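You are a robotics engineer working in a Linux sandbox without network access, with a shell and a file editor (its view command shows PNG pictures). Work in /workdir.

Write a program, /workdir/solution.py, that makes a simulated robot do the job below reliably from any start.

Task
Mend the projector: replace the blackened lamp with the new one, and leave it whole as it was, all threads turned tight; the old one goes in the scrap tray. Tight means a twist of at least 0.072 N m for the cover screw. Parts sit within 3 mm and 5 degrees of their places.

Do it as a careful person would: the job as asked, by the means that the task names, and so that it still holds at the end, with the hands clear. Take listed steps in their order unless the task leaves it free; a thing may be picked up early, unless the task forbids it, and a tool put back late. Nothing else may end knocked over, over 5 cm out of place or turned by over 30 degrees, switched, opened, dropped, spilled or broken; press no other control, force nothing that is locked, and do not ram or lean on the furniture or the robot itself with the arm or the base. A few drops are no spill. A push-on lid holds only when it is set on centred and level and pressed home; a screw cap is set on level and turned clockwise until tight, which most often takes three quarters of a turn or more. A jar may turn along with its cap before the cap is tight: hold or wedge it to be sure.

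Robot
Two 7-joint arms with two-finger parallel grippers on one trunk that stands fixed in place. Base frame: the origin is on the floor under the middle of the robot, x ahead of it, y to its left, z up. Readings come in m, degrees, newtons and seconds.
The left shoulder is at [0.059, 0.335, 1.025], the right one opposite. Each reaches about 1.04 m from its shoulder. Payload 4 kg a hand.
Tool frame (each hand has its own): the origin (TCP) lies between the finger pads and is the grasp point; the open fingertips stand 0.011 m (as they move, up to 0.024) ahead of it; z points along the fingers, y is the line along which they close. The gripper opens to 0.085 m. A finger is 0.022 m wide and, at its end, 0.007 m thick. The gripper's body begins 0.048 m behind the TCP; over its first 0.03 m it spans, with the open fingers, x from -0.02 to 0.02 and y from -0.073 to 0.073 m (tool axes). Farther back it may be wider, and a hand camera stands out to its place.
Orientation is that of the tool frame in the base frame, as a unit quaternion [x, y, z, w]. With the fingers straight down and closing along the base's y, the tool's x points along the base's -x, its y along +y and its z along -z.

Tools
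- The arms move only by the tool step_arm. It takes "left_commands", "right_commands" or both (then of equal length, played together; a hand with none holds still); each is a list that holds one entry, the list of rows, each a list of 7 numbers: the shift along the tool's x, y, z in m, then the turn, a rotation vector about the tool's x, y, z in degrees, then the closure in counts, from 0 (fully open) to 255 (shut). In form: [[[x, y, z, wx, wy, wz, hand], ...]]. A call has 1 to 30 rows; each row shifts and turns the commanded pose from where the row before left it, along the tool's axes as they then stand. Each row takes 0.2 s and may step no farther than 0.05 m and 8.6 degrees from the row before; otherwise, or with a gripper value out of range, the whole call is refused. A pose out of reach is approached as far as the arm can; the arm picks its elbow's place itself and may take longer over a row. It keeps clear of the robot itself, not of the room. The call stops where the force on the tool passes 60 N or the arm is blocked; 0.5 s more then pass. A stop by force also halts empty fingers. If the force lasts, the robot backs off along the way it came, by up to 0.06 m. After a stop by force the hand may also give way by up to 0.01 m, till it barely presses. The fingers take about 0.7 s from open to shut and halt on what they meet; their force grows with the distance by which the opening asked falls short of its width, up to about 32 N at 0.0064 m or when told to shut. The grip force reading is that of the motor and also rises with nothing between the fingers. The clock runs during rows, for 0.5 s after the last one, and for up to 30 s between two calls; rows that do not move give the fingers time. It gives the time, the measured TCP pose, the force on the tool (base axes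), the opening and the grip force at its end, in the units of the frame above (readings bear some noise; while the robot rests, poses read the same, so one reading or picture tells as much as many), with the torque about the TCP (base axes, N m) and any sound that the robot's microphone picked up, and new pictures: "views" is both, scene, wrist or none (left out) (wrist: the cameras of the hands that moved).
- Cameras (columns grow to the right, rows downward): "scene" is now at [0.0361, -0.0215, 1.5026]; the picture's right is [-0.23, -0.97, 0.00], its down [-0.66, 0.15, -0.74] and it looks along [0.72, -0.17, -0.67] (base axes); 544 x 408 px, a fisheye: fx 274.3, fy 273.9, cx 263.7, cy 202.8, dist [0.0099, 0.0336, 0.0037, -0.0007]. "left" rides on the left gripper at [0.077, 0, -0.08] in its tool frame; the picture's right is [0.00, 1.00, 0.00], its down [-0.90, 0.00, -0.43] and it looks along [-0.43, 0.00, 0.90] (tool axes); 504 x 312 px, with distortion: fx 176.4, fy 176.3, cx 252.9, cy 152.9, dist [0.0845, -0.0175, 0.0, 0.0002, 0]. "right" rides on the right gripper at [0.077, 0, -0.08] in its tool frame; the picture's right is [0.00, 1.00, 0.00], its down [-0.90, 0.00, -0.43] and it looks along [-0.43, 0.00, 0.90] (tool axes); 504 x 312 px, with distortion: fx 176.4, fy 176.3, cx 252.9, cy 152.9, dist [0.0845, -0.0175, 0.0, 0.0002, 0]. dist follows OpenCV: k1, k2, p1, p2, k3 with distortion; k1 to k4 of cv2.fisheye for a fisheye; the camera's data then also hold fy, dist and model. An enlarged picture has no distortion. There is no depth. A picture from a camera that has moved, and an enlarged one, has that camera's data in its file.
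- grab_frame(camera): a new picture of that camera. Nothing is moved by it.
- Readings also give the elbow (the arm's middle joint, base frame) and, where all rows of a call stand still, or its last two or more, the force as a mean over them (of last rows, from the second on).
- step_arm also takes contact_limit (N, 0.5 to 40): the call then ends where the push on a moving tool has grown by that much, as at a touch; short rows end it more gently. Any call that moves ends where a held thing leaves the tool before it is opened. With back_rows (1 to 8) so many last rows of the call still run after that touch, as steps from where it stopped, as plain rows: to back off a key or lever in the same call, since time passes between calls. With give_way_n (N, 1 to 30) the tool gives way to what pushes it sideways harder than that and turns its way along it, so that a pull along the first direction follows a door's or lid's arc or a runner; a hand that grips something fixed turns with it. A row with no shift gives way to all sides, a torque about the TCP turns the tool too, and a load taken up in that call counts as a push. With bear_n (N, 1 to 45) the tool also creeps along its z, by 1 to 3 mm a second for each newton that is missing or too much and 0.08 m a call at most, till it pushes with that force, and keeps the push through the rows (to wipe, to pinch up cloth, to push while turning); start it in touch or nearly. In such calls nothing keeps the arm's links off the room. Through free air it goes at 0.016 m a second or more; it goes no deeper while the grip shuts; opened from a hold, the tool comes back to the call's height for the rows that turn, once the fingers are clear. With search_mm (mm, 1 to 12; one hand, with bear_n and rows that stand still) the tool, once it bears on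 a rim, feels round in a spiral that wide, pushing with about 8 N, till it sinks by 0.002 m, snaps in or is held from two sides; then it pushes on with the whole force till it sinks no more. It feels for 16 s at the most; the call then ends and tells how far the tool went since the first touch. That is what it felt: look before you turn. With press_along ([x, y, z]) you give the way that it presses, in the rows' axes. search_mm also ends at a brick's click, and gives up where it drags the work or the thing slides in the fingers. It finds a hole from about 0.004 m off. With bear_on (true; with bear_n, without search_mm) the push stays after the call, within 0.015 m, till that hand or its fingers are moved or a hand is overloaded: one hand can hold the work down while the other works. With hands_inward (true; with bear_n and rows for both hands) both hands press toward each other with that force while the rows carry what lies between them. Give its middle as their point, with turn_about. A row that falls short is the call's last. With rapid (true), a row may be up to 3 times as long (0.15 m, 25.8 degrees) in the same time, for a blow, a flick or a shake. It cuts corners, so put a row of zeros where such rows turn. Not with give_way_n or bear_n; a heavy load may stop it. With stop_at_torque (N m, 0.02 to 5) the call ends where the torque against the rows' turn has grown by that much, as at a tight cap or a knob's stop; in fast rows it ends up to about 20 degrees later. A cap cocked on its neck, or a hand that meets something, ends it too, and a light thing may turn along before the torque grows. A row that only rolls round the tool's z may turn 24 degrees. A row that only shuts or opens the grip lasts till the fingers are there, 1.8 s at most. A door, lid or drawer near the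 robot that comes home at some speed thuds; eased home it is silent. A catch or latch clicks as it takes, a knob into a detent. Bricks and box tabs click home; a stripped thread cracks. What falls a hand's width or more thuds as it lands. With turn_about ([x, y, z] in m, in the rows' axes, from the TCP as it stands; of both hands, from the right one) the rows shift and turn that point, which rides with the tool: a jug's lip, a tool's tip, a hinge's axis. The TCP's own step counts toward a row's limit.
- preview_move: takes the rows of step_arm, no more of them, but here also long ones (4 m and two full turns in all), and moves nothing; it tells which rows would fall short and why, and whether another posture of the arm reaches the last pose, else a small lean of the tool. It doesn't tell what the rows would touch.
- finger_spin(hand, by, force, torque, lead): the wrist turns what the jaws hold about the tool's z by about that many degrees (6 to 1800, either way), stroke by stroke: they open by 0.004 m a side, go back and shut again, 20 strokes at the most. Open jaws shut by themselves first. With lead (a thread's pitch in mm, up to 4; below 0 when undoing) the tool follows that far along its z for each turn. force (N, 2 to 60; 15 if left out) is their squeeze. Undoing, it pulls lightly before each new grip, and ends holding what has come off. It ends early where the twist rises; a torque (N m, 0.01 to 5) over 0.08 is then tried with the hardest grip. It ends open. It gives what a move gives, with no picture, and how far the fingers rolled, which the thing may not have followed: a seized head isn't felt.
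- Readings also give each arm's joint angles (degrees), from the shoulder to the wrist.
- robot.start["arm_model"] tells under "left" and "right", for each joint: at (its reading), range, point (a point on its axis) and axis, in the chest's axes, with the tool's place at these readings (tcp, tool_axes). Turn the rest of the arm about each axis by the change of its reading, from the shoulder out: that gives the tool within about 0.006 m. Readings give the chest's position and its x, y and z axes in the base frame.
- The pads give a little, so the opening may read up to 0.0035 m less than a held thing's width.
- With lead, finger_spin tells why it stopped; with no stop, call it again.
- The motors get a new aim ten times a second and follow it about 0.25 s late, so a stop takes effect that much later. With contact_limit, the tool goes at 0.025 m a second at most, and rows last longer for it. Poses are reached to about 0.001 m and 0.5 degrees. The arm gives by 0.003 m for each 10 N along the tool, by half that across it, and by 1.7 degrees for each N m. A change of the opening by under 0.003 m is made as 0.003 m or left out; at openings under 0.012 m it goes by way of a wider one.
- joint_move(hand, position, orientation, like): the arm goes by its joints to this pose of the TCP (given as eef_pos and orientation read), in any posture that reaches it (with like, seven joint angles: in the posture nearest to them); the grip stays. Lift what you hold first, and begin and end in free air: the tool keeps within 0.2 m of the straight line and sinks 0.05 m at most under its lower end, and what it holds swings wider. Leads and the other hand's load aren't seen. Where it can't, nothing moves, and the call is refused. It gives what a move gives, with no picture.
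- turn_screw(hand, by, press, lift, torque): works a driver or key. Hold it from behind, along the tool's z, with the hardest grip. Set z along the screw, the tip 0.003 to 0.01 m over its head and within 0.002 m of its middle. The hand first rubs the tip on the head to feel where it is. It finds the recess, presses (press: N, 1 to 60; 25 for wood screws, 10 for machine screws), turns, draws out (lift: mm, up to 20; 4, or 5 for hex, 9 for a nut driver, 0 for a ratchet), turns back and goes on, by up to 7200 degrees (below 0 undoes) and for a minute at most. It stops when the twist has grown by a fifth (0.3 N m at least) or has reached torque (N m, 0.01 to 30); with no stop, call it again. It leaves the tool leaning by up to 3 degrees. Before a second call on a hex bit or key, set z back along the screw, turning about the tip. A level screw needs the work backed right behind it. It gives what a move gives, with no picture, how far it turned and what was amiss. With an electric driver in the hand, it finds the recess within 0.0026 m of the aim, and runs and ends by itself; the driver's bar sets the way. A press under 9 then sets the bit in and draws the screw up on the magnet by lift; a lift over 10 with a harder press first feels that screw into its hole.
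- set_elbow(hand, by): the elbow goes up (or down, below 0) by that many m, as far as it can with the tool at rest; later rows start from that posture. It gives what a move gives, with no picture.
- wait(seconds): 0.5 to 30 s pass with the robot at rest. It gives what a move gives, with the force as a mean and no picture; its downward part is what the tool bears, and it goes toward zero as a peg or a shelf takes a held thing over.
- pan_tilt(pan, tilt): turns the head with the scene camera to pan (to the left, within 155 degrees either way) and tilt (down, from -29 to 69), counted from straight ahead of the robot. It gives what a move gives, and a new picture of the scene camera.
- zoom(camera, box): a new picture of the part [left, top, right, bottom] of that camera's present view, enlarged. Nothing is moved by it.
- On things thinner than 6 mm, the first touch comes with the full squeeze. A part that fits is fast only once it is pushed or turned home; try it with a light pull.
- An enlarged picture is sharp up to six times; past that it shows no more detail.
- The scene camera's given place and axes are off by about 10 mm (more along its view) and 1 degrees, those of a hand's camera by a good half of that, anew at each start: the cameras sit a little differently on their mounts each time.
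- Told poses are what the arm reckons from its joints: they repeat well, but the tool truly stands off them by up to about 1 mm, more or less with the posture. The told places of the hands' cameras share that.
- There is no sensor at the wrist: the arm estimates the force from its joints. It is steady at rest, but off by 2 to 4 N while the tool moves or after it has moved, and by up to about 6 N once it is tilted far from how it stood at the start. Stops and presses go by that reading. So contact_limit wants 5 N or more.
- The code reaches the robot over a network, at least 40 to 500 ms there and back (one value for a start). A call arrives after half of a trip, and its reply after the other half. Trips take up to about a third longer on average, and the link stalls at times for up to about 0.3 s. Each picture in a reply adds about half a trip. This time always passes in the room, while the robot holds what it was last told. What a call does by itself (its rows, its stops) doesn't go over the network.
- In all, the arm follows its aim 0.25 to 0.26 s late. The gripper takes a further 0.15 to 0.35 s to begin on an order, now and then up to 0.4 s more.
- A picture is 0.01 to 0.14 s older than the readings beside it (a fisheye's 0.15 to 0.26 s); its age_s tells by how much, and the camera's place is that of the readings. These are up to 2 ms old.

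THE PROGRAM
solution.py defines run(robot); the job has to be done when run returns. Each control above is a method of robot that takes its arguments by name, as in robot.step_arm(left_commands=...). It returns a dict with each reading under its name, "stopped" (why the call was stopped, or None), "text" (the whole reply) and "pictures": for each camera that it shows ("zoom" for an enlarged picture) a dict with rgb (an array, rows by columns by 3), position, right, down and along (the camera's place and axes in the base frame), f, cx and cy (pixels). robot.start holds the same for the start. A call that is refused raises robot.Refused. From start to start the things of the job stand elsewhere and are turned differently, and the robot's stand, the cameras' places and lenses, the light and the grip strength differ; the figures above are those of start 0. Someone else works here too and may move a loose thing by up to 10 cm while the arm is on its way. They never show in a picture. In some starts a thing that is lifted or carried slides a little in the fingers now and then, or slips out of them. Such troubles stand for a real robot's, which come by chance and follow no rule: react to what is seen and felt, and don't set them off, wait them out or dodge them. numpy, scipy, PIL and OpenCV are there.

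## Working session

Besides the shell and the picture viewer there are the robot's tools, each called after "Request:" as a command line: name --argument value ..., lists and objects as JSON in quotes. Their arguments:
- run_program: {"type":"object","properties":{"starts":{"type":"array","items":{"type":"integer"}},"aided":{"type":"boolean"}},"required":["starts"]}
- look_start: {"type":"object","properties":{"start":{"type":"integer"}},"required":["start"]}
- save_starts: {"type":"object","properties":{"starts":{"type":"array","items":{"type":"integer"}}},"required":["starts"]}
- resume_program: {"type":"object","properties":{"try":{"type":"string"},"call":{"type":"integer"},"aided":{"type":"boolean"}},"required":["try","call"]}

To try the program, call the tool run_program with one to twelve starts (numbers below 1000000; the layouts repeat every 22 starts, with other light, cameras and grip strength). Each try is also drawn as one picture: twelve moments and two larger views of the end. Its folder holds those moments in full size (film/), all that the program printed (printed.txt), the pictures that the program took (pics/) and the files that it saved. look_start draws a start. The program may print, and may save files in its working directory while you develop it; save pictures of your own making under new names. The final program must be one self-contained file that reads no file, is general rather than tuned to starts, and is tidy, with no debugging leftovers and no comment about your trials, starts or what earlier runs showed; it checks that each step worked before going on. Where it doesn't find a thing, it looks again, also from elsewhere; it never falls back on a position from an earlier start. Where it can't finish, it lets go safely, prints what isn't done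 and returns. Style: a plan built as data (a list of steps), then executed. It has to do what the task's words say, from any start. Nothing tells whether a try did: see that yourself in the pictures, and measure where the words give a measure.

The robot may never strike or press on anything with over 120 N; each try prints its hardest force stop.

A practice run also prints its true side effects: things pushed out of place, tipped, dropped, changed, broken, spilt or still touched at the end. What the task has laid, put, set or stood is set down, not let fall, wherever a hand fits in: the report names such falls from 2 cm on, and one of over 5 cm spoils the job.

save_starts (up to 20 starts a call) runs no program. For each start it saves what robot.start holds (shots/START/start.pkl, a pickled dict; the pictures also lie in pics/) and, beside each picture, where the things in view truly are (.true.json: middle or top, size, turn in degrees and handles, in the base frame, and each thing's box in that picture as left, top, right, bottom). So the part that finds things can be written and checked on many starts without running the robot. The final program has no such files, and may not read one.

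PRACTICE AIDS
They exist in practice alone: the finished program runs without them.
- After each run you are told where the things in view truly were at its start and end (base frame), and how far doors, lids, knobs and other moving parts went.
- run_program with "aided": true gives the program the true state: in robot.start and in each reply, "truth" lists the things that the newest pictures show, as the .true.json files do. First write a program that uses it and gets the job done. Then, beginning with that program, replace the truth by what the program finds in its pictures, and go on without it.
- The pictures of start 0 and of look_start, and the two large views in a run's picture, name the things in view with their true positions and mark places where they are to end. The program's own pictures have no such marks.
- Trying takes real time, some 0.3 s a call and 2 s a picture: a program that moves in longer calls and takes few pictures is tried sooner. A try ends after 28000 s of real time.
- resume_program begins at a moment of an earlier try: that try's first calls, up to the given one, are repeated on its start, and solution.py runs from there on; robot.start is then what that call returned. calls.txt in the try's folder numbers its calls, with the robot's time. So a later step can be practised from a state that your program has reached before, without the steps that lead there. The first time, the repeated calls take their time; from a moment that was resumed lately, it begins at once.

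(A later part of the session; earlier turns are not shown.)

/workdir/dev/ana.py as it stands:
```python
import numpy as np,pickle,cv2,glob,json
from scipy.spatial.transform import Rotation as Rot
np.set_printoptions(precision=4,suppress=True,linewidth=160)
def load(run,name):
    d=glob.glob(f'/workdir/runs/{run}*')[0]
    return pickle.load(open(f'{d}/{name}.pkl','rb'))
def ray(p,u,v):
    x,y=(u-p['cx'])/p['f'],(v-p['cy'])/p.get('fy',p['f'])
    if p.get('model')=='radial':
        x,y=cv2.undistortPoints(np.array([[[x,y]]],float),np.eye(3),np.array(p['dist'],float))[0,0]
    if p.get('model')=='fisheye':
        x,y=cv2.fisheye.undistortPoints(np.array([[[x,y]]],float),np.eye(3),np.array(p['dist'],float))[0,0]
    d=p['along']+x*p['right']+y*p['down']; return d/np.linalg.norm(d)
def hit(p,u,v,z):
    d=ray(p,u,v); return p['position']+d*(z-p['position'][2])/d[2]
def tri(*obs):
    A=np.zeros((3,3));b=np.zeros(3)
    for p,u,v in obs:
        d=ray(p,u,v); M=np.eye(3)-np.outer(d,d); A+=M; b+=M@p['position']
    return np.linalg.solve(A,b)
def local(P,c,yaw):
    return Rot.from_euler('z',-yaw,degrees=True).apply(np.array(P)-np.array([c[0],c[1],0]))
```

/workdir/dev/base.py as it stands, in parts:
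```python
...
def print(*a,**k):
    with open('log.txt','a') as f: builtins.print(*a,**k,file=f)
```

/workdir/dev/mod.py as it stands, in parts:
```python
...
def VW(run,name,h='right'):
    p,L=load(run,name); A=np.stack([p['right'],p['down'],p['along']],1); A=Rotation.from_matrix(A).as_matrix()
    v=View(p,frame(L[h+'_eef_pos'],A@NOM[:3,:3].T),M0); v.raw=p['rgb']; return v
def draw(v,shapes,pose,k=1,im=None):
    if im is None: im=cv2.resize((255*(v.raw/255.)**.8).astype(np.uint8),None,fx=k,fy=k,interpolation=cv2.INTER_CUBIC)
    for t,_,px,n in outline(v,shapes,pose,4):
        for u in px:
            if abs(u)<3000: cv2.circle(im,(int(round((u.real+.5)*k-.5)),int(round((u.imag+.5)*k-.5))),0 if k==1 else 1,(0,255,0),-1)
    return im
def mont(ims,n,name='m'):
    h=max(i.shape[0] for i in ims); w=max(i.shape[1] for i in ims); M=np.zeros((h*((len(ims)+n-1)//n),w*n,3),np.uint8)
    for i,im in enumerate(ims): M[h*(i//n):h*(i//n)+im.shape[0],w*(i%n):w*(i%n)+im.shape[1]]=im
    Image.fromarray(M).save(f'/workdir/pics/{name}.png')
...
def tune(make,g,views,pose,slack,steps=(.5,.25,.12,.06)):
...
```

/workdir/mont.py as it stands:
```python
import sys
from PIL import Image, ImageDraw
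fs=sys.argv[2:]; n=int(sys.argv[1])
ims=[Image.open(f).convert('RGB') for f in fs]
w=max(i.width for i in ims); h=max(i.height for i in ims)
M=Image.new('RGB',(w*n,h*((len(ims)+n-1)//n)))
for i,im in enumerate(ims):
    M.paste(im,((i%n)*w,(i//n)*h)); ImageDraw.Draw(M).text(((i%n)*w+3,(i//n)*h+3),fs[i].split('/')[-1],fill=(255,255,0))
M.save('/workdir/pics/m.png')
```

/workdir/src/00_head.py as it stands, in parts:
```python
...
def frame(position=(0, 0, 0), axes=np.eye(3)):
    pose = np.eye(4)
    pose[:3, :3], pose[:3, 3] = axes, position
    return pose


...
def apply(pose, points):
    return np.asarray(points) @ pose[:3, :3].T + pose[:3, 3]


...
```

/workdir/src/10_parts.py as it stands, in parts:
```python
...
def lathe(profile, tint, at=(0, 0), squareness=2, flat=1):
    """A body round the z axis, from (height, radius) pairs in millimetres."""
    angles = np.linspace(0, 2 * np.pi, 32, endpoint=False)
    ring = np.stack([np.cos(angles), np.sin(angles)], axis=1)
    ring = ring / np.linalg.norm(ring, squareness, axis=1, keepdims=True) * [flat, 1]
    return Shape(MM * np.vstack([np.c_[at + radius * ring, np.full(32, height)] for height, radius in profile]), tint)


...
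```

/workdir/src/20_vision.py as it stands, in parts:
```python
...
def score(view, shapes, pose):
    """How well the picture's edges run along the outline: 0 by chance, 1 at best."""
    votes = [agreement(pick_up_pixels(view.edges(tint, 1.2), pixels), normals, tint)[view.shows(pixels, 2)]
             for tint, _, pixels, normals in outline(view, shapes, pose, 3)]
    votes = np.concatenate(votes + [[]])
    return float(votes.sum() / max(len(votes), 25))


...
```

View /workdir/pics/m.png

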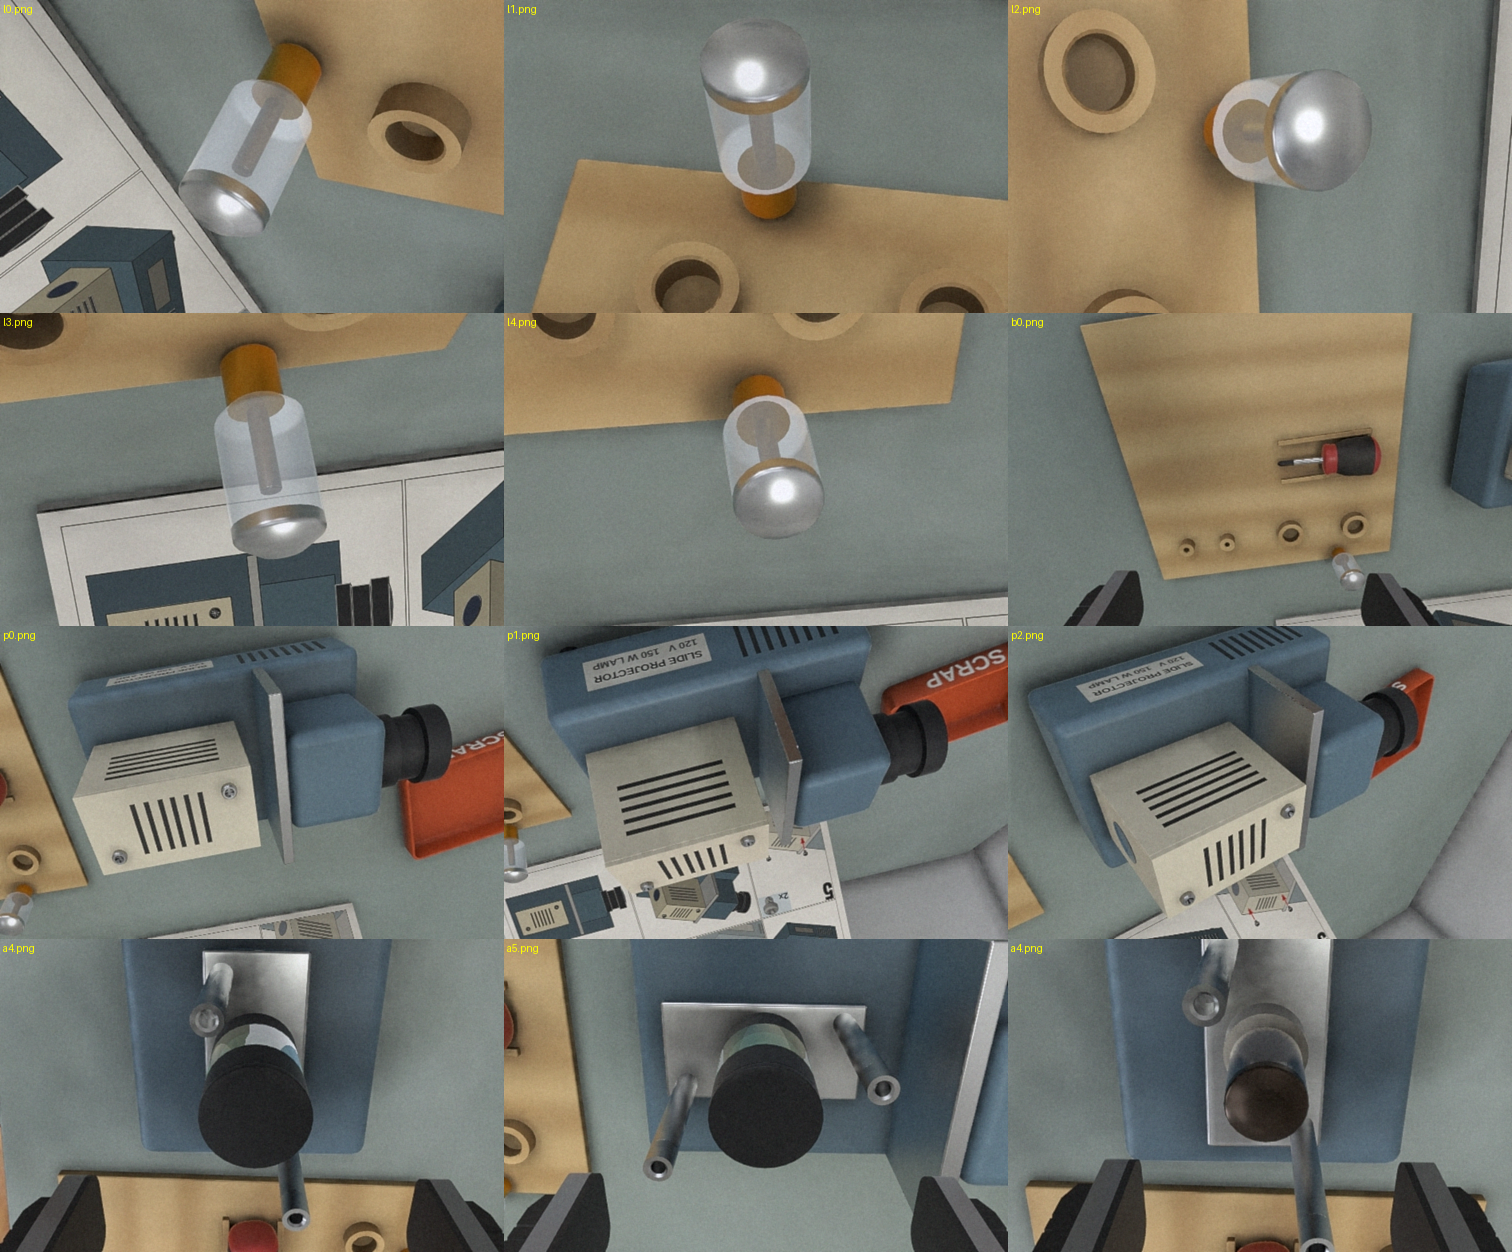

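```bash
cd /workdir && cat > lay2.py <<'E'
import json,glob,numpy as np
for i in range(22):
    T={}
    for f in glob.glob(f'shots/{i}/pics/*.true.json'):
        for t in json.load(open(f))['things']:
            if 'centre' in t: T[t['name']]=t
    def s(n):
        t=T.get(n)
        return '%-26s'%('-' if not t else '(%.3f,%6.3f)%5.0f%s'%(t['centre'][0],t['centre'][1],t['yaw'],' L' if t['tilt']>30 else ''))
    print('%2d'%i,'cov',s('lamp cover'),'drv',s('stubby screwdriver'),'lamp',s('lamp'),'tray',s('scrap tray'),'brd',s('projector board'),[n for n in T if n not in('lamp cover','stubby screwdriver','lamp','scrap tray','projector board','projector','cover screw')])
E
python3 lay2.py; cat runs/012_start0/log.txt | cut -c1-220 | head -40
```

```text
 0 cov (0.646,-0.004)  -82        drv (0.673,-0.190)  -84        lamp (0.787,-0.163)  168        tray (0.707, 0.282)  -72        brd (0.675,-0.250)  -84        []
 1 cov (0.562, 0.389)  -62        drv (0.755, 0.325)  -50        lamp (0.819, 0.433)  -78        tray (0.437, 0.664)  -56        brd -                          []
 2 cov (0.611, 0.091)  -76        drv -                          lamp (0.843,-0.049)  -90 L      tray (0.671, 0.380) -122        brd -                          []
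 3 cov (0.628,-0.013) -117        drv -                          lamp (0.842,-0.182)  -92        tray -                          brd -                          []
 4 cov (0.645,-0.013)  -86        drv (0.723,-0.200)  -84        lamp (0.822,-0.138)   -8        tray -                          brd -                          []
 5 cov (0.639,-0.025) -100        drv (0.705,-0.190)  -91        lamp (0.803,-0.198)  113        tray -                          brd (0.699,-0.250)  -91        []
 6 cov (0.670, 0.084) -116        drv (0.682,-0.105)  -87        lamp (0.730,-0.056)   50        tray -                          brd (0.680,-0.166)  -87        []
 7 cov (0.640,-0.013)  -69        drv (0.684,-0.193)  -86        lamp (0.799,-0.164)   41        tray -                          brd -                          []
 8 cov (0.586, 0.004)  -78        drv (0.649,-0.183)  -84        lamp (0.712,-0.168)   93        tray -                          brd (0.650,-0.243)  -84        []
 9 cov (0.583, 0.077) -107        drv (0.670,-0.095)  -90        lamp (0.808,-0.055)  116        tray (0.689, 0.415)  -80        brd (0.665,-0.155)  -90        []
10 cov (0.565, 0.386)  -45        drv -                          lamp (0.841, 0.478)  145 L      tray (0.480, 0.657)  -41        brd -                          []
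11 cov (0.668, 0.029) -100        drv -                          lamp (0.764,-0.151)   42        tray (0.688, 0.319) -112        brd -                          []
12 cov (0.595,-0.019) -105        drv (0.676,-0.213)  -84        lamp (0.743,-0.150)   43        tray -                          brd (0.677,-0.273)  -84        []
13 cov (0.714, 0.083)  -77        drv (0.655,-0.092)  -89        lamp (0.594,-0.044)   70        tray -                          brd (0.651,-0.152)  -89        []
14 cov (0.638,-0.027)  -89        drv (0.728,-0.212)  -91        lamp (0.808,-0.183)  -91        tray -                          brd -                          []
15 cov (0.564, 0.014)  -92        drv (0.668,-0.162)  -87        lamp (0.778,-0.141)   48        tray (0.722, 0.260) -107        brd (0.665,-0.222)  -87        []
16 cov (0.603, 0.412)  -31        drv -                          lamp (0.675, 0.317) -106        tray (0.431, 0.690)  -32        brd -                          []
17 cov (0.647,-0.021) -113        drv -                          lamp (0.728,-0.159)   39        tray (0.675, 0.271) -102        brd -                          []
18 cov (0.600, 0.086)  -79        drv -                          lamp (0.833,-0.030)   93 L      tray (0.681, 0.392) -110        brd -                          []
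19 cov (0.577,-0.026) -111        drv -                          lamp (0.824,-0.186)    0        tray -                          brd -                          []
20 cov (0.705,-0.118)  -78        drv (0.672,-0.315)  -95        lamp (0.837,-0.314)  -97 L      tray (0.676, 0.170) -100        brd (0.661,-0.374)  -95        []
21 cov (0.698, 0.078)  -99        drv (0.663,-0.094)  -86        lamp (0.715,-0.073)   23        tray (0.680, 0.396) -121        brd (0.662,-0.154)  -86        []
move right t 361.9 pos [0.647, -0.006, 0.9314] err [ 1.  -2.   1.4] F [0.0, 3.9, -0.1] T [-0.48, 0.03, 0.07] w 0.0584 g 0.1 j7 94.7  
move right t 364.9 pos [0.6465, -0.0052, 0.8752] err [ 0.5 -1.2  1.2] F [-1.1, 2.8, 1.6] T [-0.3, -0.23, 0.04] w 0.0584 g 0.2 j7 96.1  
grip 160 right t 366.9 pos [0.6465, -0.0054, 0.8759]  F [-1.0, 2.8, 1.7] T [-0.29, -0.23, 0.04] w 0.0384 g 31.1 j7 96.1  
move right t 372.4 pos [0.6466, -0.0054, 0.965] err [ 0.6 -1.4  1. ] F [-0.5, 4.8, -1.3] T [-0.65, -0.09, -0.21] w 0.0384 g 30.7 j7 94.4  
move right t 377.7 pos [0.7015, -0.3311, 0.9705] err [ 1.5 -1.1  0.5] F [-1.3, 2.8, 0.7] T [-0.27, -0.16, 0.12] w 0.0384 g 30.8 j7 124.1  
move right t 380.2 pos [0.7007, -0.3301, 0.8261] err [ 0.7 -0.1  1.1] F [-1.2, 2.7, 1.3] T [-0.28, -0.18, 0.01] w 0.0384 g 30.5 j7 125.6  
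move right t 382.7 pos [0.7015, -0.3308, 0.8167] err [ 1.5 -0.8 11.7] F [-2.2, 4.1, 2.9] T [-0.47, -0.3, 0.06] w 0.0384 g 30.7 j7 125.5 STOP stopped in row 9 (right hand): the force on the tool changed by as much as was 
grip 90 right t 384.1 pos [0.7009, -0.3304, 0.8171]  F [-1.1, 4.2, 2.4] T [-0.51, -0.19, 0.03] w 0.0556 g 0.1 j7 125.5  
move right t 385.6 pos [0.7012, -0.3316, 0.9568] err [-0.3 -0.8  0.1] F [0.7, 1.9, -0.4] T [-0.09, 0.08, -0.02] w 0.0556 g 0.1 j7 123.7  
move right t 388.2 pos [0.6465, -0.0035, 0.9216] err [0.5 0.5 1.6] F [-0.7, 2.7, -0.8] T [-0.4, -0.01, 0.03] w 0.0556 g 0.1 j7 73.4  
     lamp [0.788, -0.163, 0.776] [0.025, 0.025, 0.057] 168.0 0 [0.748, 0.805]
     heat shield [0.701, -0.33, 0.781] [0.039, 0.039, 0.066] -82.0 0 [0.748, 0.814]
     lamp cover [0.62, -0.3, 0.789] [0.1, 0.054, 0.082] -82.0 0 [0.748, 0.829]
     blackened lamp [0.646, -0.004, 0.835] [0.025, 0.025, 0.057] -82.0 0 [0.807, 0.864]
move right t 392.2 pos [0.6466, -0.0037, 0.9213] err [0.6 0.3 1.3] F [-0.5, 2.1, 0.7] T [-0.33, -0.11, -0.06] w 0.0556 g 0.0 j7 -12.3  
move right t 394.6 pos [0.6469, -0.1997, 0.9906] err [0.9 0.3 0.6] F [0.0, 1.6, -0.8] T [-0.17, -0.01, 0.02] w 0.0556 g 0.1 j7 7.4  
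```

```bash
cd /workdir && python3 mont.py 3 shots/{1,2,10,13,16,18,20,21,6}/pics/000_scene.png
```

```text
(no output)
```

View /workdir/pics/m.png

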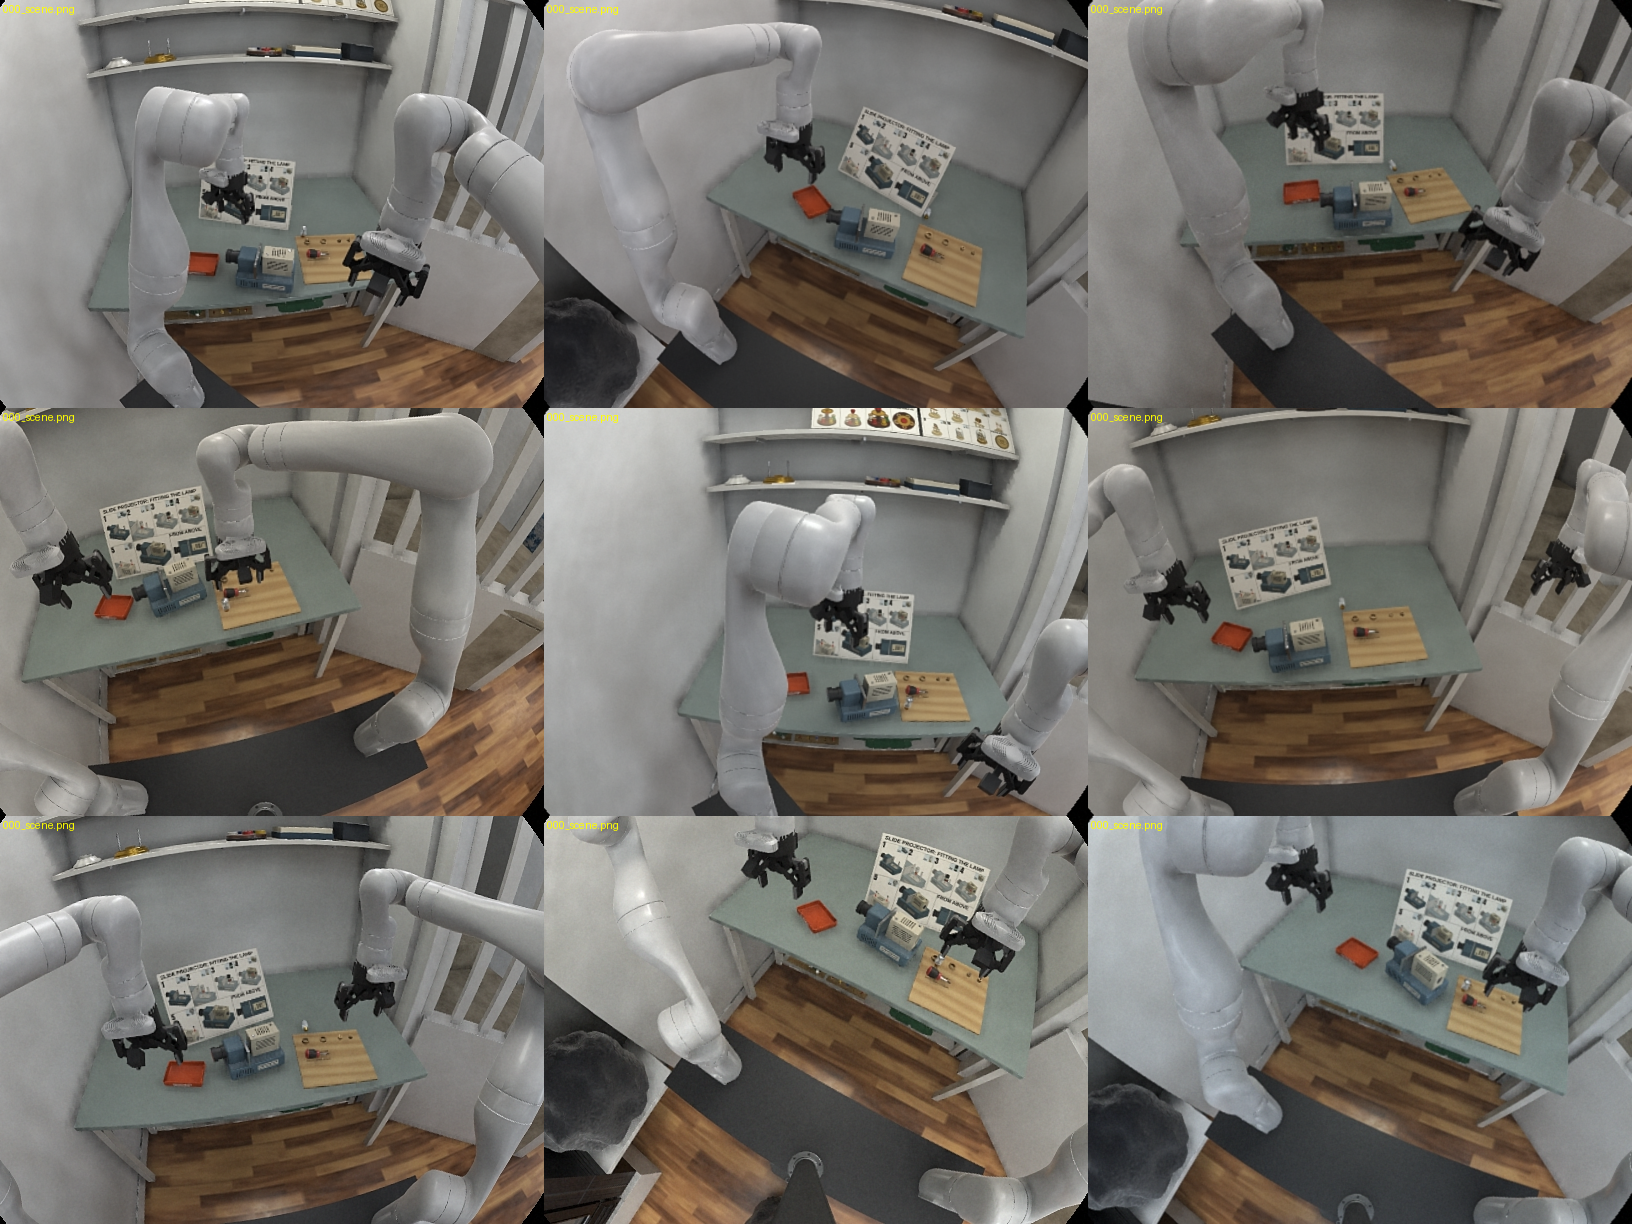

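```bash
cd /workdir/dev && cat > t1.py <<'E'
from mod import *
vs=[VW('027','l%d'%i) for i in range(5)]
def make(g):
    return [lathe([(0,g[0]),(g[1],g[0])],AMBER), lathe([(g[1],g[2]),(g[1]+g[7],g[3]),(g[4],g[3]),(g[5],g[6]),(57,3)],LIGHT)]
g=[7.5,14,11.5,12.5,52,55,9,1]
P=frame([.787,-.163,.748])
g,P=tune(make,g,vs,P,[.002,.002,.002,0,0,0]); print(g,P[:3,3],[round(score(v,make(g),P),2) for v in vs])
ims=[draw(v,make(g),P) for v in vs]
v=VW('027','b0'); ims.append(draw(v,make(g),P))
vs=[VW('011','a4'),VW('011','a5')]
def make2(g): return [lathe([(0,g[0]),(g[1],g[0])],HIDES),lathe([(g[1],g[0]),(g[2],g[0]),(66,g[3])],DARK)]
g=[19.5,45,65,19]
P=frame([.646,-.004,.811])
P=fit(vs,make2(g),P,[.002,.002,.002,0,0,0]).pose; print(P[:3,3])
ims+=[draw(v,make2(g),P) for v in vs]
v=VW('012','a5'); ims.append(v.raw)
ims+=[load('013',n)[0]['rgb'] for n in('a0','a1','a3')]
mont(ims,3)
E
python3 t1.py
```

```text
[ 7.75 15.44 10.   12.25 50.14 54.14  9.26  2.5 ] [ 0.7865 -0.1631  0.7495] [0.83, 0.66, 0.63, 0.67, 0.71]
[ 0.6453 -0.0031  0.8079]
```

View /workdir/pics/m.png

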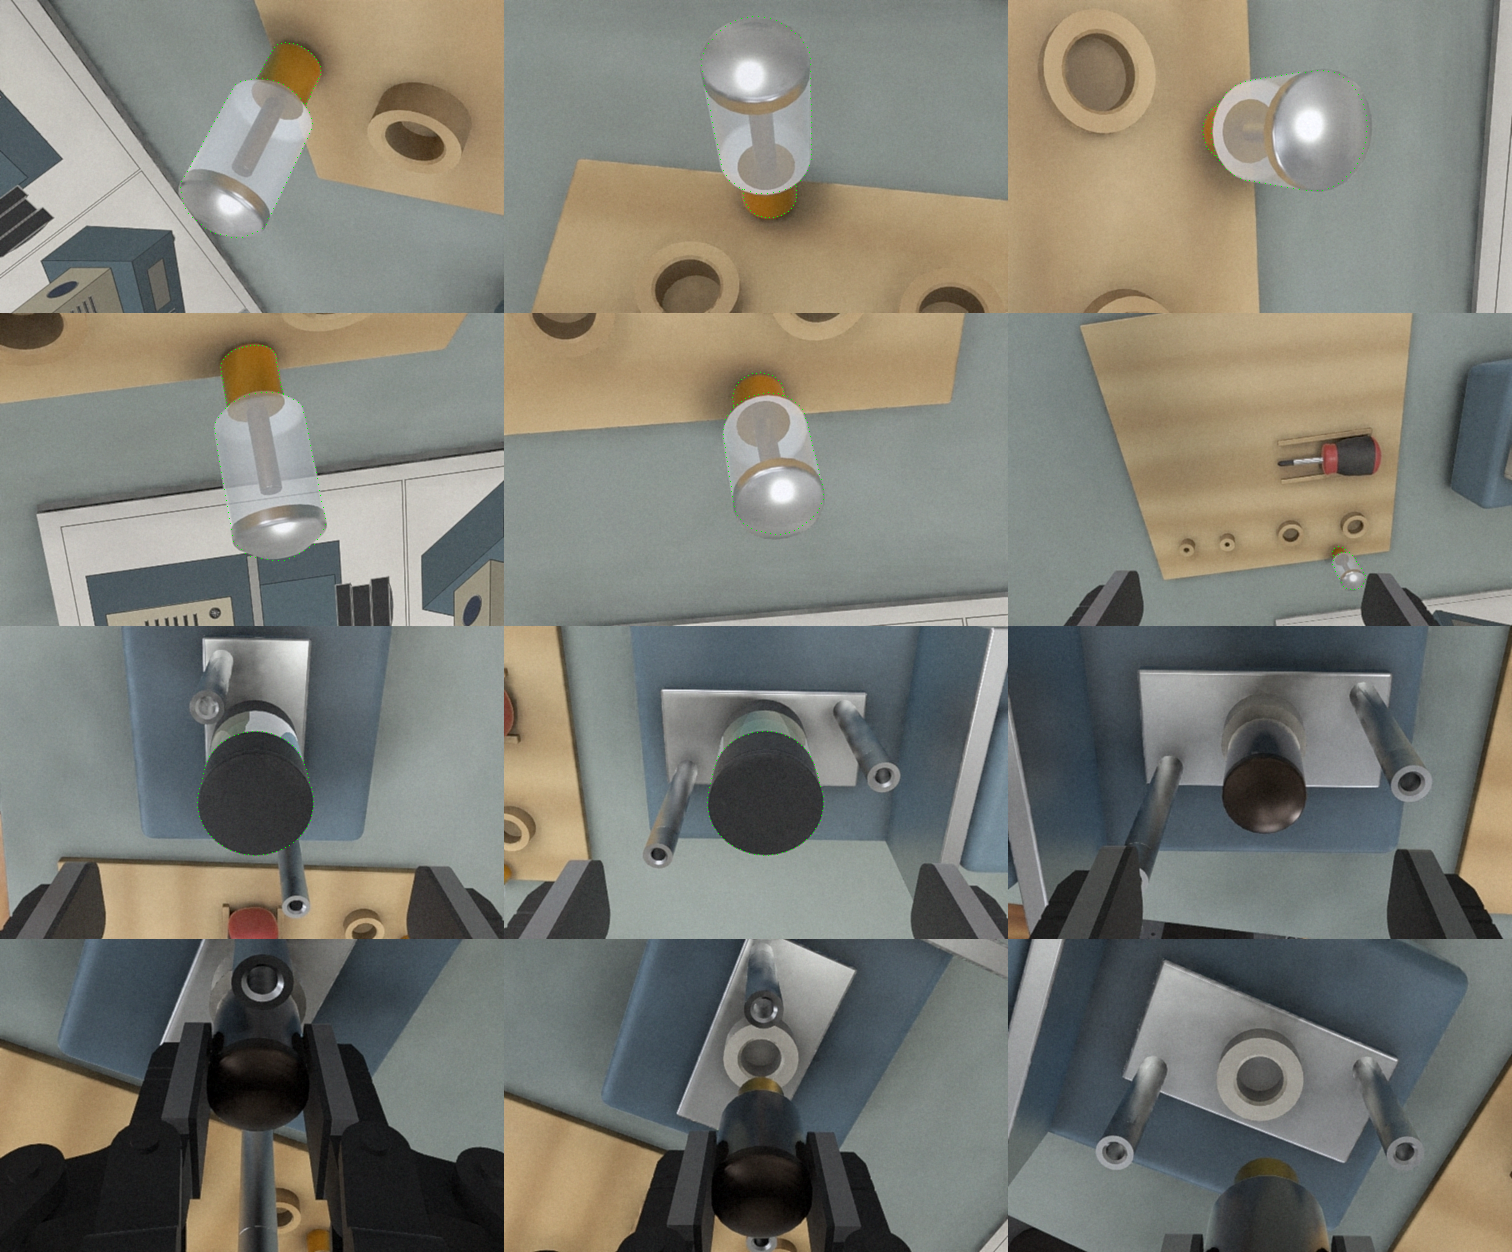

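```bash
cd /workdir && grep -l preview dev/e*.py; grep -rh -i -A3 "preview\|short" runs/*/log.txt runs/*/printed.txt 2>/dev/null | cut -c1-400 | head -20; echo; cut -c1-330 runs/025_start0/log.txt | tail -32; cat runs/025_start0/printed.txt | tail -5 | cut -c1-600
```

```text
dev/e3.py
{'stopped': None, 'text': 'right hand would fall short: row 2 (row 2: joint 4 at its end (1 is at the shoulder); short by 0.171 m and 0.0 degrees; no clear posture reaches the last pose from here)', 'right hand would fall short': 'row 2 (row 2: joint 4 at its end (1 is at the shoulder); short by 0.171 m and 0.0 degrees; no clear posture reaches the last pose from here)', 'pictures': {}}
dict_keys(['right']) {'position': array([0.6347, 0.0722, 1.0313]), 'right': array([0.9902, 0.14  , 0.0034]), 'down': array([ 0.1248, -0.8933,  0.4318]), 'along': array([ 0.0635, -0.4271, -0.9019]), 'f': 176.4, 'cx': 252.9, 'cy': 152.9, 'fy': 176.3, 'dist': array([ 0.0845, -0.0175,  0.    ,  0.0002,  0.    ]), 'model': 'radial', 'age_s': 0.026}
--
move left t 73.3 pos [0.5788, 0.2124, 1.0174] err [-41.2  12.4  17.4] F [1.5, 1.0, 1.2] T [-0.12, 0.28, -0.14] w 0.0853 g 0.0 j7 175.4  left hand out of reach, approached as far as the arm can: row 10 (row 10: joint 6, 7 at its end (1 is at the shoulder); short by 0.004 m and 3.0 degrees)
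--
move right t 11.9 pos [0.6753, -0.0211, 0.9757] err [-12.4 -17.1   5.9] F [-1.4, 3.8, 1.7] T [-0.4, -0.26, 0.11] w 0.0853 g 0.1 j7 153.0  right hand out of reach, approached as far as the arm can: row 7 (row 7: joint 4 at its end (1 is at the shoulder); short by 0.022 m and 0.0 degrees)
wait right t 13.2 pos [0.6754, -0.0212, 0.9761]  F [-1.4, 3.9, 1.7] T [-0.4, -0.26, 0.11] w 0.0853 g 0.1 j7 153.0  
move right t 16.1 pos [0.6477, -0.0608, 0.9763] err [-12.5 -17.7   6.5] F [-0.1, 5.0, -0.6] T [-0.53, 0.08, -0.05] w 0.0853 g 0.0 j7 78.0  
wait right t 17.4 pos [0.6476, -0.0603, 0.9758]  F [-0.1, 5.0, -1.0] T [-0.55, 0.08, -0.05] w 0.0853 g 0.1 j7 78.1  
--
move right t 50.8 pos [0.6533, -0.0245, 1.0499] err [-17.7 -20.5   1.9] F [-1.5, 2.2, 0.8] T [-0.27, -0.21, 0.0] w 0.0853 g 0.0 j7 150.2  right hand out of reach, approached as far as the arm can: row 6 (row 6: joint 4 at its end (1 is at the shoulder); short by 0.007 m and 3.0 degrees)
wait right t 52.0 pos [0.6534, -0.0248, 1.0504]  F [-1.5, 2.2, 0.8] T [-0.27, -0.21, 0.0] w 0.0853 g 0.0 j7 150.2  
move right t 54.2 pos [0.7013, -0.0569, 0.9371] err [-14.7 -18.9   2.9] F [-1.3, 4.7, 0.9] T [-0.81, -0.31, 0.03] w 0.0853 g 0.0 j7 148.4  
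wait right t 55.4 pos [0.7012, -0.0568, 0.937]  F [-1.4, 3.8, 0.8] T [-0.64, -0.31, 0.02] w 0.0853 g 0.0 j7 148.3  
--
move right t 3.2 pos [0.568, -0.0582, 0.9926] err [-78.  -54.2  62.6] F [1.1, 3.0, 1.5] T [-0.47, 0.06, 0.04] w 0.0132 g 0.1 j [4.4, 73.4, -112.6, 58.8, 86.7, 117.4, 175.2]  right hand out of reach, approached as far as the arm can: row 9 (row 9: joint 6, 7 at its end (1 is at the shoulder); short by 0.017 m and 5.0 degrees)
move right t 4.2 pos [0.568, -0.0583, 0.9913] err [-78.  -54.3  76.3] F [1.4, 3.1, 1.9] T [-0.49, 0.13, 0.04] w 0.0132 g 0.1 j [4.3, 73.5, -112.5, 59.0, 86.7, 117.3, 175.1]  right hand out of reach, approached as far as the arm can: row 1 (row 1: joint 6, 7 at its end (1 is at the shoulder); short by 0.004 m and 1.0 degrees)
move right t 25.8 pos [0.5645, -0.0452, 0.9371] err [-81.5 -41.2  37.1] F [-0.5, 3.5, -0.1] T [-0.52, -0.12, 0.02] w 0.0132 g 0.1 j [1.8, 79.4, -112.7, 72.2, 91.4, 111.6, 175.3]  
wait right t 27.0 pos [0.5642, -0.0449, 0.9375]  F [-0.5, 3.6, -0.2] T [-0.52, -0.13, 0.03] w 0.0132 g 0.1 j [1.9, 79.4, -112.8, 72.2, 91.4, 111.6, 175.2]  
move right t 27.9 pos [0.5642, -0.0449, 0.9375] err [-81.8 -40.9  17.5] F [-0.5, 3.5, -0.2] T [-0.52, -0.13, 0.02] w 0.0132 g 0.1 j [1.9, 79.4, -112.8, 72.2, 91.4, 111.6, 175.2]  right hand out of reach, approached as far as the arm can: row 1 (row 1: joint 7 at its end (1 is at the shoulder); short by 0.007 m and 2.0 degrees)

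       [88.8, 66.6, 73.5, 100.6, -175.9, -8.6, -73.9]
 142.0 hd -21.8 [ 0.8 -0.2 -3.7] [-3.5, -2.8, 11.4] [-0.03, 0.05, 1.42] 0.0356 [([0.638, 0.055, 0.81], -82.0, 0), ([0.666, -0.038, 0.882], 172.0, 0), ([0.665, -0.036, 0.933], 173.0, 80)]  
       [87.7, 68.9, 73.4, 91.7, -175.9, -23.3, -78.0]
 143.9 hd -29.8 [ 0.6  0.2 -3.7] [-3.6, -1.4, 11.7] [-0.05, 0.4, 1.43] 0.0356 [([0.638, 0.055, 0.81], -82.0, 0), ([0.666, -0.038, 0.882], 165.0, 0), ([0.666, -0.036, 0.933], 167.0, 80)]  
       [85.1, 71.0, 72.6, 82.0, -175.8, -37.4, -82.0]
 145.5 hd -26.1 [ 2.8 -1.  -3.9] [0.0, 0.3, 10.4] [0.04, 0.25, 0.25] 0.0356 [([0.638, 0.055, 0.81], -82.0, 0), ([0.666, -0.038, 0.882], 165.0, 0), ([0.667, -0.037, 0.933], 165.0, 78)]  
move right t 146.9 pos [0.6548, -0.0292, 0.9773] err [ 1.9 -0.8 -6.7] F [2.0, -0.4, 0.8] T [0.17, 0.53, -0.04] w 0.0356 g 30.8 j7 -86.8  
 146.9 hd -26.3 [ 1.2 -0.6  9.3] [2.0, -0.4, 0.8] [0.17, 0.53, -0.04] 0.0356 [([0.638, 0.055, 0.81], -82.0, 0), ([0.666, -0.038, 0.882], 165.0, 0), ([0.666, -0.037, 0.946], 167.0, 78)]  
move right t 150.8 pos [0.6612, -0.0535, 0.9779] err [-0.2 -0.1 -0. ] F [-0.3, 1.3, -3.0] T [0.39, -0.17, 0.31] w 0.0356 g 30.5 j7 -55.1  
move right t 154.8 pos [0.6618, -0.0529, 0.9667] err [0.4 0.5 6.8] F [-0.1, 1.3, -1.7] T [0.43, -0.12, 0.33] w 0.0356 g 31.0 j7 -53.8 STOP stopped in row 16 (right hand): the force on the tool changed by as much as was asked; the 
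 154.8 hd 70.0 [ 1.3 -0.4 -1.3] [-0.1, 1.3, -1.7] [0.43, -0.12, 0.33] 0.0356 [([0.638, 0.055, 0.81], -82.0, 0), ([0.666, -0.038, 0.882], 165.0, 0), ([0.667, -0.041, 0.936], -107.0, 78)] stopped in row 16 (right hand): the force on the tool change 
 156.8 hd 62.1 [ 3.   0.9 -1.3] [1.1, -1.2, 9.9] [0.72, -0.32, 0.31] 0.0356 [([0.638, 0.055, 0.81], -82.0, 0), ([0.666, -0.038, 0.882], 165.0, 0), ([0.667, -0.041, 0.936], -115.0, 78)]  
       [37.9, 56.6, 59.4, 103.7, -121.0, 93.5, -52.1]
 158.7 hd 54.1 [ 3.5  0.7 -1.2] [0.3, -3.0, 10.7] [0.51, -0.28, 0.35] 0.0356 [([0.638, 0.055, 0.81], -82.0, 0), ([0.666, -0.038, 0.882], 165.0, 0), ([0.667, -0.041, 0.936], -123.0, 78)]  
       [43.0, 54.3, 59.8, 110.5, -126.4, 86.8, -52.1]
 160.7 hd 45.5 [ 4.   0.3 -1.3] [1.6, -1.4, 9.8] [0.66, -0.55, 0.32] 0.0356 [([0.638, 0.055, 0.81], -82.0, 0), ([0.666, -0.038, 0.882], 165.0, 0), ([0.667, -0.041, 0.936], -130.0, 78)]  
       [49.2, 52.5, 60.4, 116.4, -133.7, 79.1, -52.0]
 162.6 hd 38.0 [ 4.7  0.1 -1.3] [1.0, -2.9, 9.3] [0.61, -0.51, 0.45] 0.0356 [([0.638, 0.055, 0.81], -82.0, 0), ([0.666, -0.038, 0.882], 165.0, 0), ([0.667, -0.041, 0.936], -139.0, 77)]  
       [55.3, 51.5, 60.9, 119.9, -141.0, 71.1, -53.0]
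 164.6 hd 29.7 [ 5.1 -0.4 -1.2] [2.7, -2.2, 13.1] [0.33, -0.48, 0.37] 0.0356 [([0.638, 0.055, 0.81], -82.0, 0), ([0.666, -0.038, 0.882], 165.0, 0), ([0.667, -0.041, 0.936], -147.0, 78)]  
       [62.5, 51.6, 61.8, 122.2, -150.4, 61.9, -53.8]
 166.5 hd 21.5 [ 5.2 -1.3 -1. ] [1.9, -3.1, 13.9] [0.12, 0.02, 0.4] 0.0356 [([0.638, 0.055, 0.81], -82.0, 0), ([0.666, -0.038, 0.882], 165.0, 0), ([0.667, -0.04, 0.936], -154.0, 77)]  
       [69.9, 52.2, 63.4, 121.9, -158.5, 50.2, -55.5]
 168.5 hd 13.6 [ 5.  -1.6 -1. ] [2.3, -4.2, 9.6] [0.22, -0.48, 0.48] 0.0356 [([0.638, 0.055, 0.81], -82.0, 0), ([0.666, -0.038, 0.882], 165.0, 0), ([0.667, -0.04, 0.936], -160.0, 78)]  
       [76.8, 54.5, 65.5, 120.1, -167.0, 38.7, -57.3]
 170.5 hd 5.5 [ 4.6 -1.8 -1.1] [2.9, -3.2, 13.3] [0.06, -0.16, 0.19] 0.0356 [([0.638, 0.055, 0.81], -82.0, 0), ([0.666, -0.038, 0.882], 165.0, 0), ([0.666, -0.04, 0.936], -168.0, 78)]  
       [82.6, 57.9, 68.3, 116.3, -174.1, 25.7, -59.8]
 172.4 hd -2.4 [ 3.6 -2.3 -1. ] [1.6, -3.7, 10.8] [0.02, -0.33, 0.34] 0.0356 [([0.638, 0.055, 0.81], -82.0, 0), ([0.666, -0.038, 0.882], 165.0, 0), ([0.666, -0.04, 0.936], -174.0, 78)]  
       [86.6, 61.7, 71.4, 110.7, -176.7, 11.6, -64.5]
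 173.9 hd 2.2 [ 3.6 -1.8 -1. ] [0.6, -3.5, 11.5] [-0.03, -0.27, 0.28] 0.0356 [([0.638, 0.055, 0.81], -82.0, 0), ([0.666, -0.038, 0.882], 165.0, 0), ([0.666, -0.04, 0.936], -170.0, 78)]  
move right t 176.0 pos [0.652, -0.0372, 0.9792] err [-0.8  1.9 -7.5] F [-1.5, -1.6, -1.7] T [0.2, -0.01, 0.28] w 0.0356 g 30.7 j7 -72.6  
 176.0 hd 2.4 [ 1.5 -0.3 11.2] [-1.5, -1.6, -1.7] [0.2, -0.01, 0.28] 0.0356 [([0.638, 0.055, 0.81], -82.0, 0), ([0.666, -0.038, 0.882], 165.0, 0), ([0.665, -0.038, 0.948], -169.0, 78)]  
```

```bash
cd /workdir && cat dev/e8.py dev/e9.py dev/e10.py | cut -c1-220; python3 - <<'E'
import pickle
s=pickle.load(open('/workdir/shots/0/start.pkl','rb'))
print(s.keys()); print(s['arm_model']['right']['range'])
E
```

```text
def run(robot):
    d=D(robot); h='right'; d.grip[h]=140
    C=np.array([0.646,-0.004,0.84])
    d.move(h,[0.646,-0.004,0.92],down(-60))
    d.move(h,[0.646,-0.004,0.866],step=0.01,contact_limit=8)
    d.setgrip(h,186); d.wait(h)
    d.zoomat(h,'a0',C+[0,0,0.015],60)
    for i in range(8):
        d.rel(h,[0,0,0.002],contact_limit=15); d.shot(h,'f'); tr(d,'black')
        if d.last['stopped']: return
    d.rel(h,[0,0,0.03],step=0.01,contact_limit=15)
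    d.zoomat(h,'a1',C,60)
    d.zoomat('scene','a2',C+[0,0,0.01],25)
    d.rel(h,[0,0,0.05])
    d.move(h,[0.646,-0.004,0.96],down(-150))
    d.zoomat(h,'a3',C-[0,0,0.02],42)
    d.move(h,[0.646,-0.004,0.96],down(-60))
    d.move(h,[0.646,-0.004,0.89],step=0.01)
    for i in range(14):
        d.rel(h,[0,0,-0.002],contact_limit=15); d.shot(h,'f'); tr(d,'black')
        if d.last['stopped']: return
def scr(d,S):
    d.shot('right','f')
    for t in d.last['truth']:
        if t['name']=='cover screw' and np.hypot(*(np.array(t['centre'])-S)[:2])<0.01: return t['centre'],t['yaw'],t['tilt'],t['foot_top_z']
def stroke(d,h,S,deg,lead,grip,op,back=True,**k):
    d.grip[h]=grip; d.step(h,[[0]*6+[grip]]); T0=d.last[h+'_ft_torque'][2]
    n=int(np.ceil(abs(deg)/20))
    z=np.diff(np.round(np.linspace(0,lead*deg/360,n+1),4))
    p0,R0=d.cmd[h]
    d.step(h,[[0,0,float(z[i]),0,0,deg/n,grip] for i in range(n)],**k); st=d.last['stopped']
    d.upd(d.r.wait(seconds=1)); T1=d.last[h+'_ft_torque'][2]; L=dict(d.last)
    d.grip[h]=op; d.step(h,[[0]*6+[op]]); d.upd(d.r.wait(seconds=1)); T2=d.last[h+'_ft_torque'][2]
    print(L['t'],L[h+'_eef_pos'],L[h+'_contact_force'],d.last[h+'_contact_force'],L[h+'_grip_force'],'T',T0,T1,T2,round(T1-T2,2),scr(d,S),st and st[:100])
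    if back:
        rem=np.degrees((R0.inv()*d.cmd[h][1]).as_rotvec()[2])%360 if deg>0 else deg
        d.step(h,[[0,0,0,0,0,-rem/n,op]]*n)
def run(robot):
    d=D(robot); h='right'; d.grip[h]=255
    S=np.array([0.666,-0.038,0.887]); S2=np.array([0.626,0.03,0.887])
    d.move(h,[0.6457,-0.0043,0.88],step=0.01,contact_limit=8)
    d.move(h,[0.6457,-0.0043,0.865],step=0.002,contact_limit=8)
    d.setgrip(h,30); d.rel(h,[0,0,0.06]); d.shot(h,'f'); tr(d,'cover')
    d.zoomat(h,'a0',[0.646,-0.004,0.883],70)
    d.grip[h]=200
    d.move(h,[S[0],S[1],0.93],down(0)); d.move(h,[S[0],S[1],0.9112],step=0.005)
    for i in range(8):
        stroke(d,h,S,270,0.0007 if i<6 else 0,255,200)
    d.zoomat(h,'a1',S,42)
def probe(d,h,S,grip,th,rate=4,n=12):
    d.grip[h]=grip; d.step(h,[[0]*6+[grip]]); T0=d.last[h+'_ft_torque'][2]
    p0,R0=d.cmd[h]
    d.step(h,[[0,0,0,0,0,rate,grip]]*n,stop_at_torque=th); st=d.last['stopped']; T1=d.last[h+'_ft_torque'][2]
    ang=np.degrees((R0.inv()*d.pose(h)[1]).as_rotvec()[2]); g=d.last[h+'_grip_force']; ex=extra(d.last)
    d.grip[h]=200; d.step(h,[[0]*6+[200]]); T2=d.last[h+'_ft_torque'][2]
    print('grip',grip,g,'th',th,'ang',round(ang,1),'T',T0,T1,T2,scr(d,S),st and st[:200],ex)
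    rows=d.rows(h,p0,R0); d.step(h,rows)
def run(robot):
    d=D(robot); h='right'; d.grip[h]=200
    S=np.array([0.666,-0.038,0.887]); S2=np.array([0.626,0.03,0.887])
    d.move(h,[0.666,-0.038,0.92],down(-60));d.move(h,[0.666,-0.038,0.908],step=0.005)
    for th in (0.02,0.04,0.07): probe(d,h,S,200,th)
    for th in (0.02,0.04,0.06,0.08,0.1,0.13,0.16,0.2): probe(d,h,S,255,th)
    for tq in (0.08,0.1,0.15):
        d.spin(h,by=90,force=60,torque=tq,lead=0.7); print(d.last['stopped'],scr(d,S))
dict_keys(['stopped', 'text', 't', 'left_eef_pos', 'left_orientation', 'left_contact_force', 'left_ft_torque', 'left_gripper_width', 'left_grip_force', 'left_joint angles', 'left_elbow', 'right_eef_pos', 'right_orientation', 'right_contact_force', 'right_ft_torque', 'right_gripper_width', 'right_grip_force', 'right_joint angles', 'right_elbow', 'chest position', 'chest axes', 'head pan, tilt', 'pictures', 'arm_model'])
[[-175.0, 175.0], [-126.0, 126.0], [-175.0, 175.0], [2.0, 145.0], [-175.0, 175.0], [-117.0, 117.0], [-175.0, 175.0]]
```

```bash
cd /workdir && cat > solution.py <<'E'
import numpy as np, pickle
from PIL import Image
from scipy.spatial.transform import Rotation as Rot
def run(robot):
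    L=dict(robot.start)
    def move(h,p,R):
        p0=np.array(L[h+'_eef_pos']); R0=Rot.from_quat(L[h+'_orientation']); rv=(R0.inv()*R).as_rotvec(degrees=True); d=np.array(p)-p0
        n=int(max(1,np.ceil(np.linalg.norm(d)/.04),np.ceil(np.linalg.norm(rv)/8)))
        rows=[[*map(float,(R0*Rot.from_rotvec(rv*i/n,degrees=True)).inv().apply(d/n)),*map(float,rv/n),0] for i in range(n)]
        L.update(robot.step_arm(**{h+'_commands':[rows+[[0]*7]]}))
    def zoom(h,name,box):
        r=robot.zoom(camera=h,box=box); p=r['pictures']['zoom']; Image.fromarray(p['rgb']).save(name+'.png')
        pickle.dump((p,{**{k:v for k,v in L.items() if k!='pictures'},'truth':r.get('truth')}),open(name+'.pkl','wb'))
    T=lambda h,t,r=0: Rot.from_euler('ZYZ',[h,180-t,r],degrees=True)
    for h,s in(('left',1),('right',-1)):
        move(h,[.46,.38 if s>0 else -.2,1.12],T(-20 if s>0 else -5,28))
        if s>0: move('right',[.4,-.25,1.12],T(-15,20))
        zoom(h,h+'_w',[0,0,504,312])
        for i,b in enumerate([[0,0,280,173],[224,0,504,173],[0,139,280,312],[224,139,504,312]]): zoom(h,h+'_q%d'%i,b)
        zoom(h,h+'_f0',[20,150,272,312]); zoom(h,h+'_f1',[232,150,484,312])
        with open('log.txt','a') as f: print(h,L[h+'_joint angles'],L[h+'_elbow'],file=f)
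    r=robot.preview_move(right_commands=[[[0,0,0.01,0,0,0,0],[0,0,0,0,0,30,0]]])
    with open('log.txt','a') as f: print(r,file=f)
    r=robot.preview_move(right_commands=[[[0,0,0.01,0,0,0,0],[0,0,0,0,0,-100,0],[0,0,0,0,0,100,0],[0,0,0,0,0,100,0]]])
    with open('log.txt','a') as f: print(r,file=f)
E
```

```text
(no output)
```

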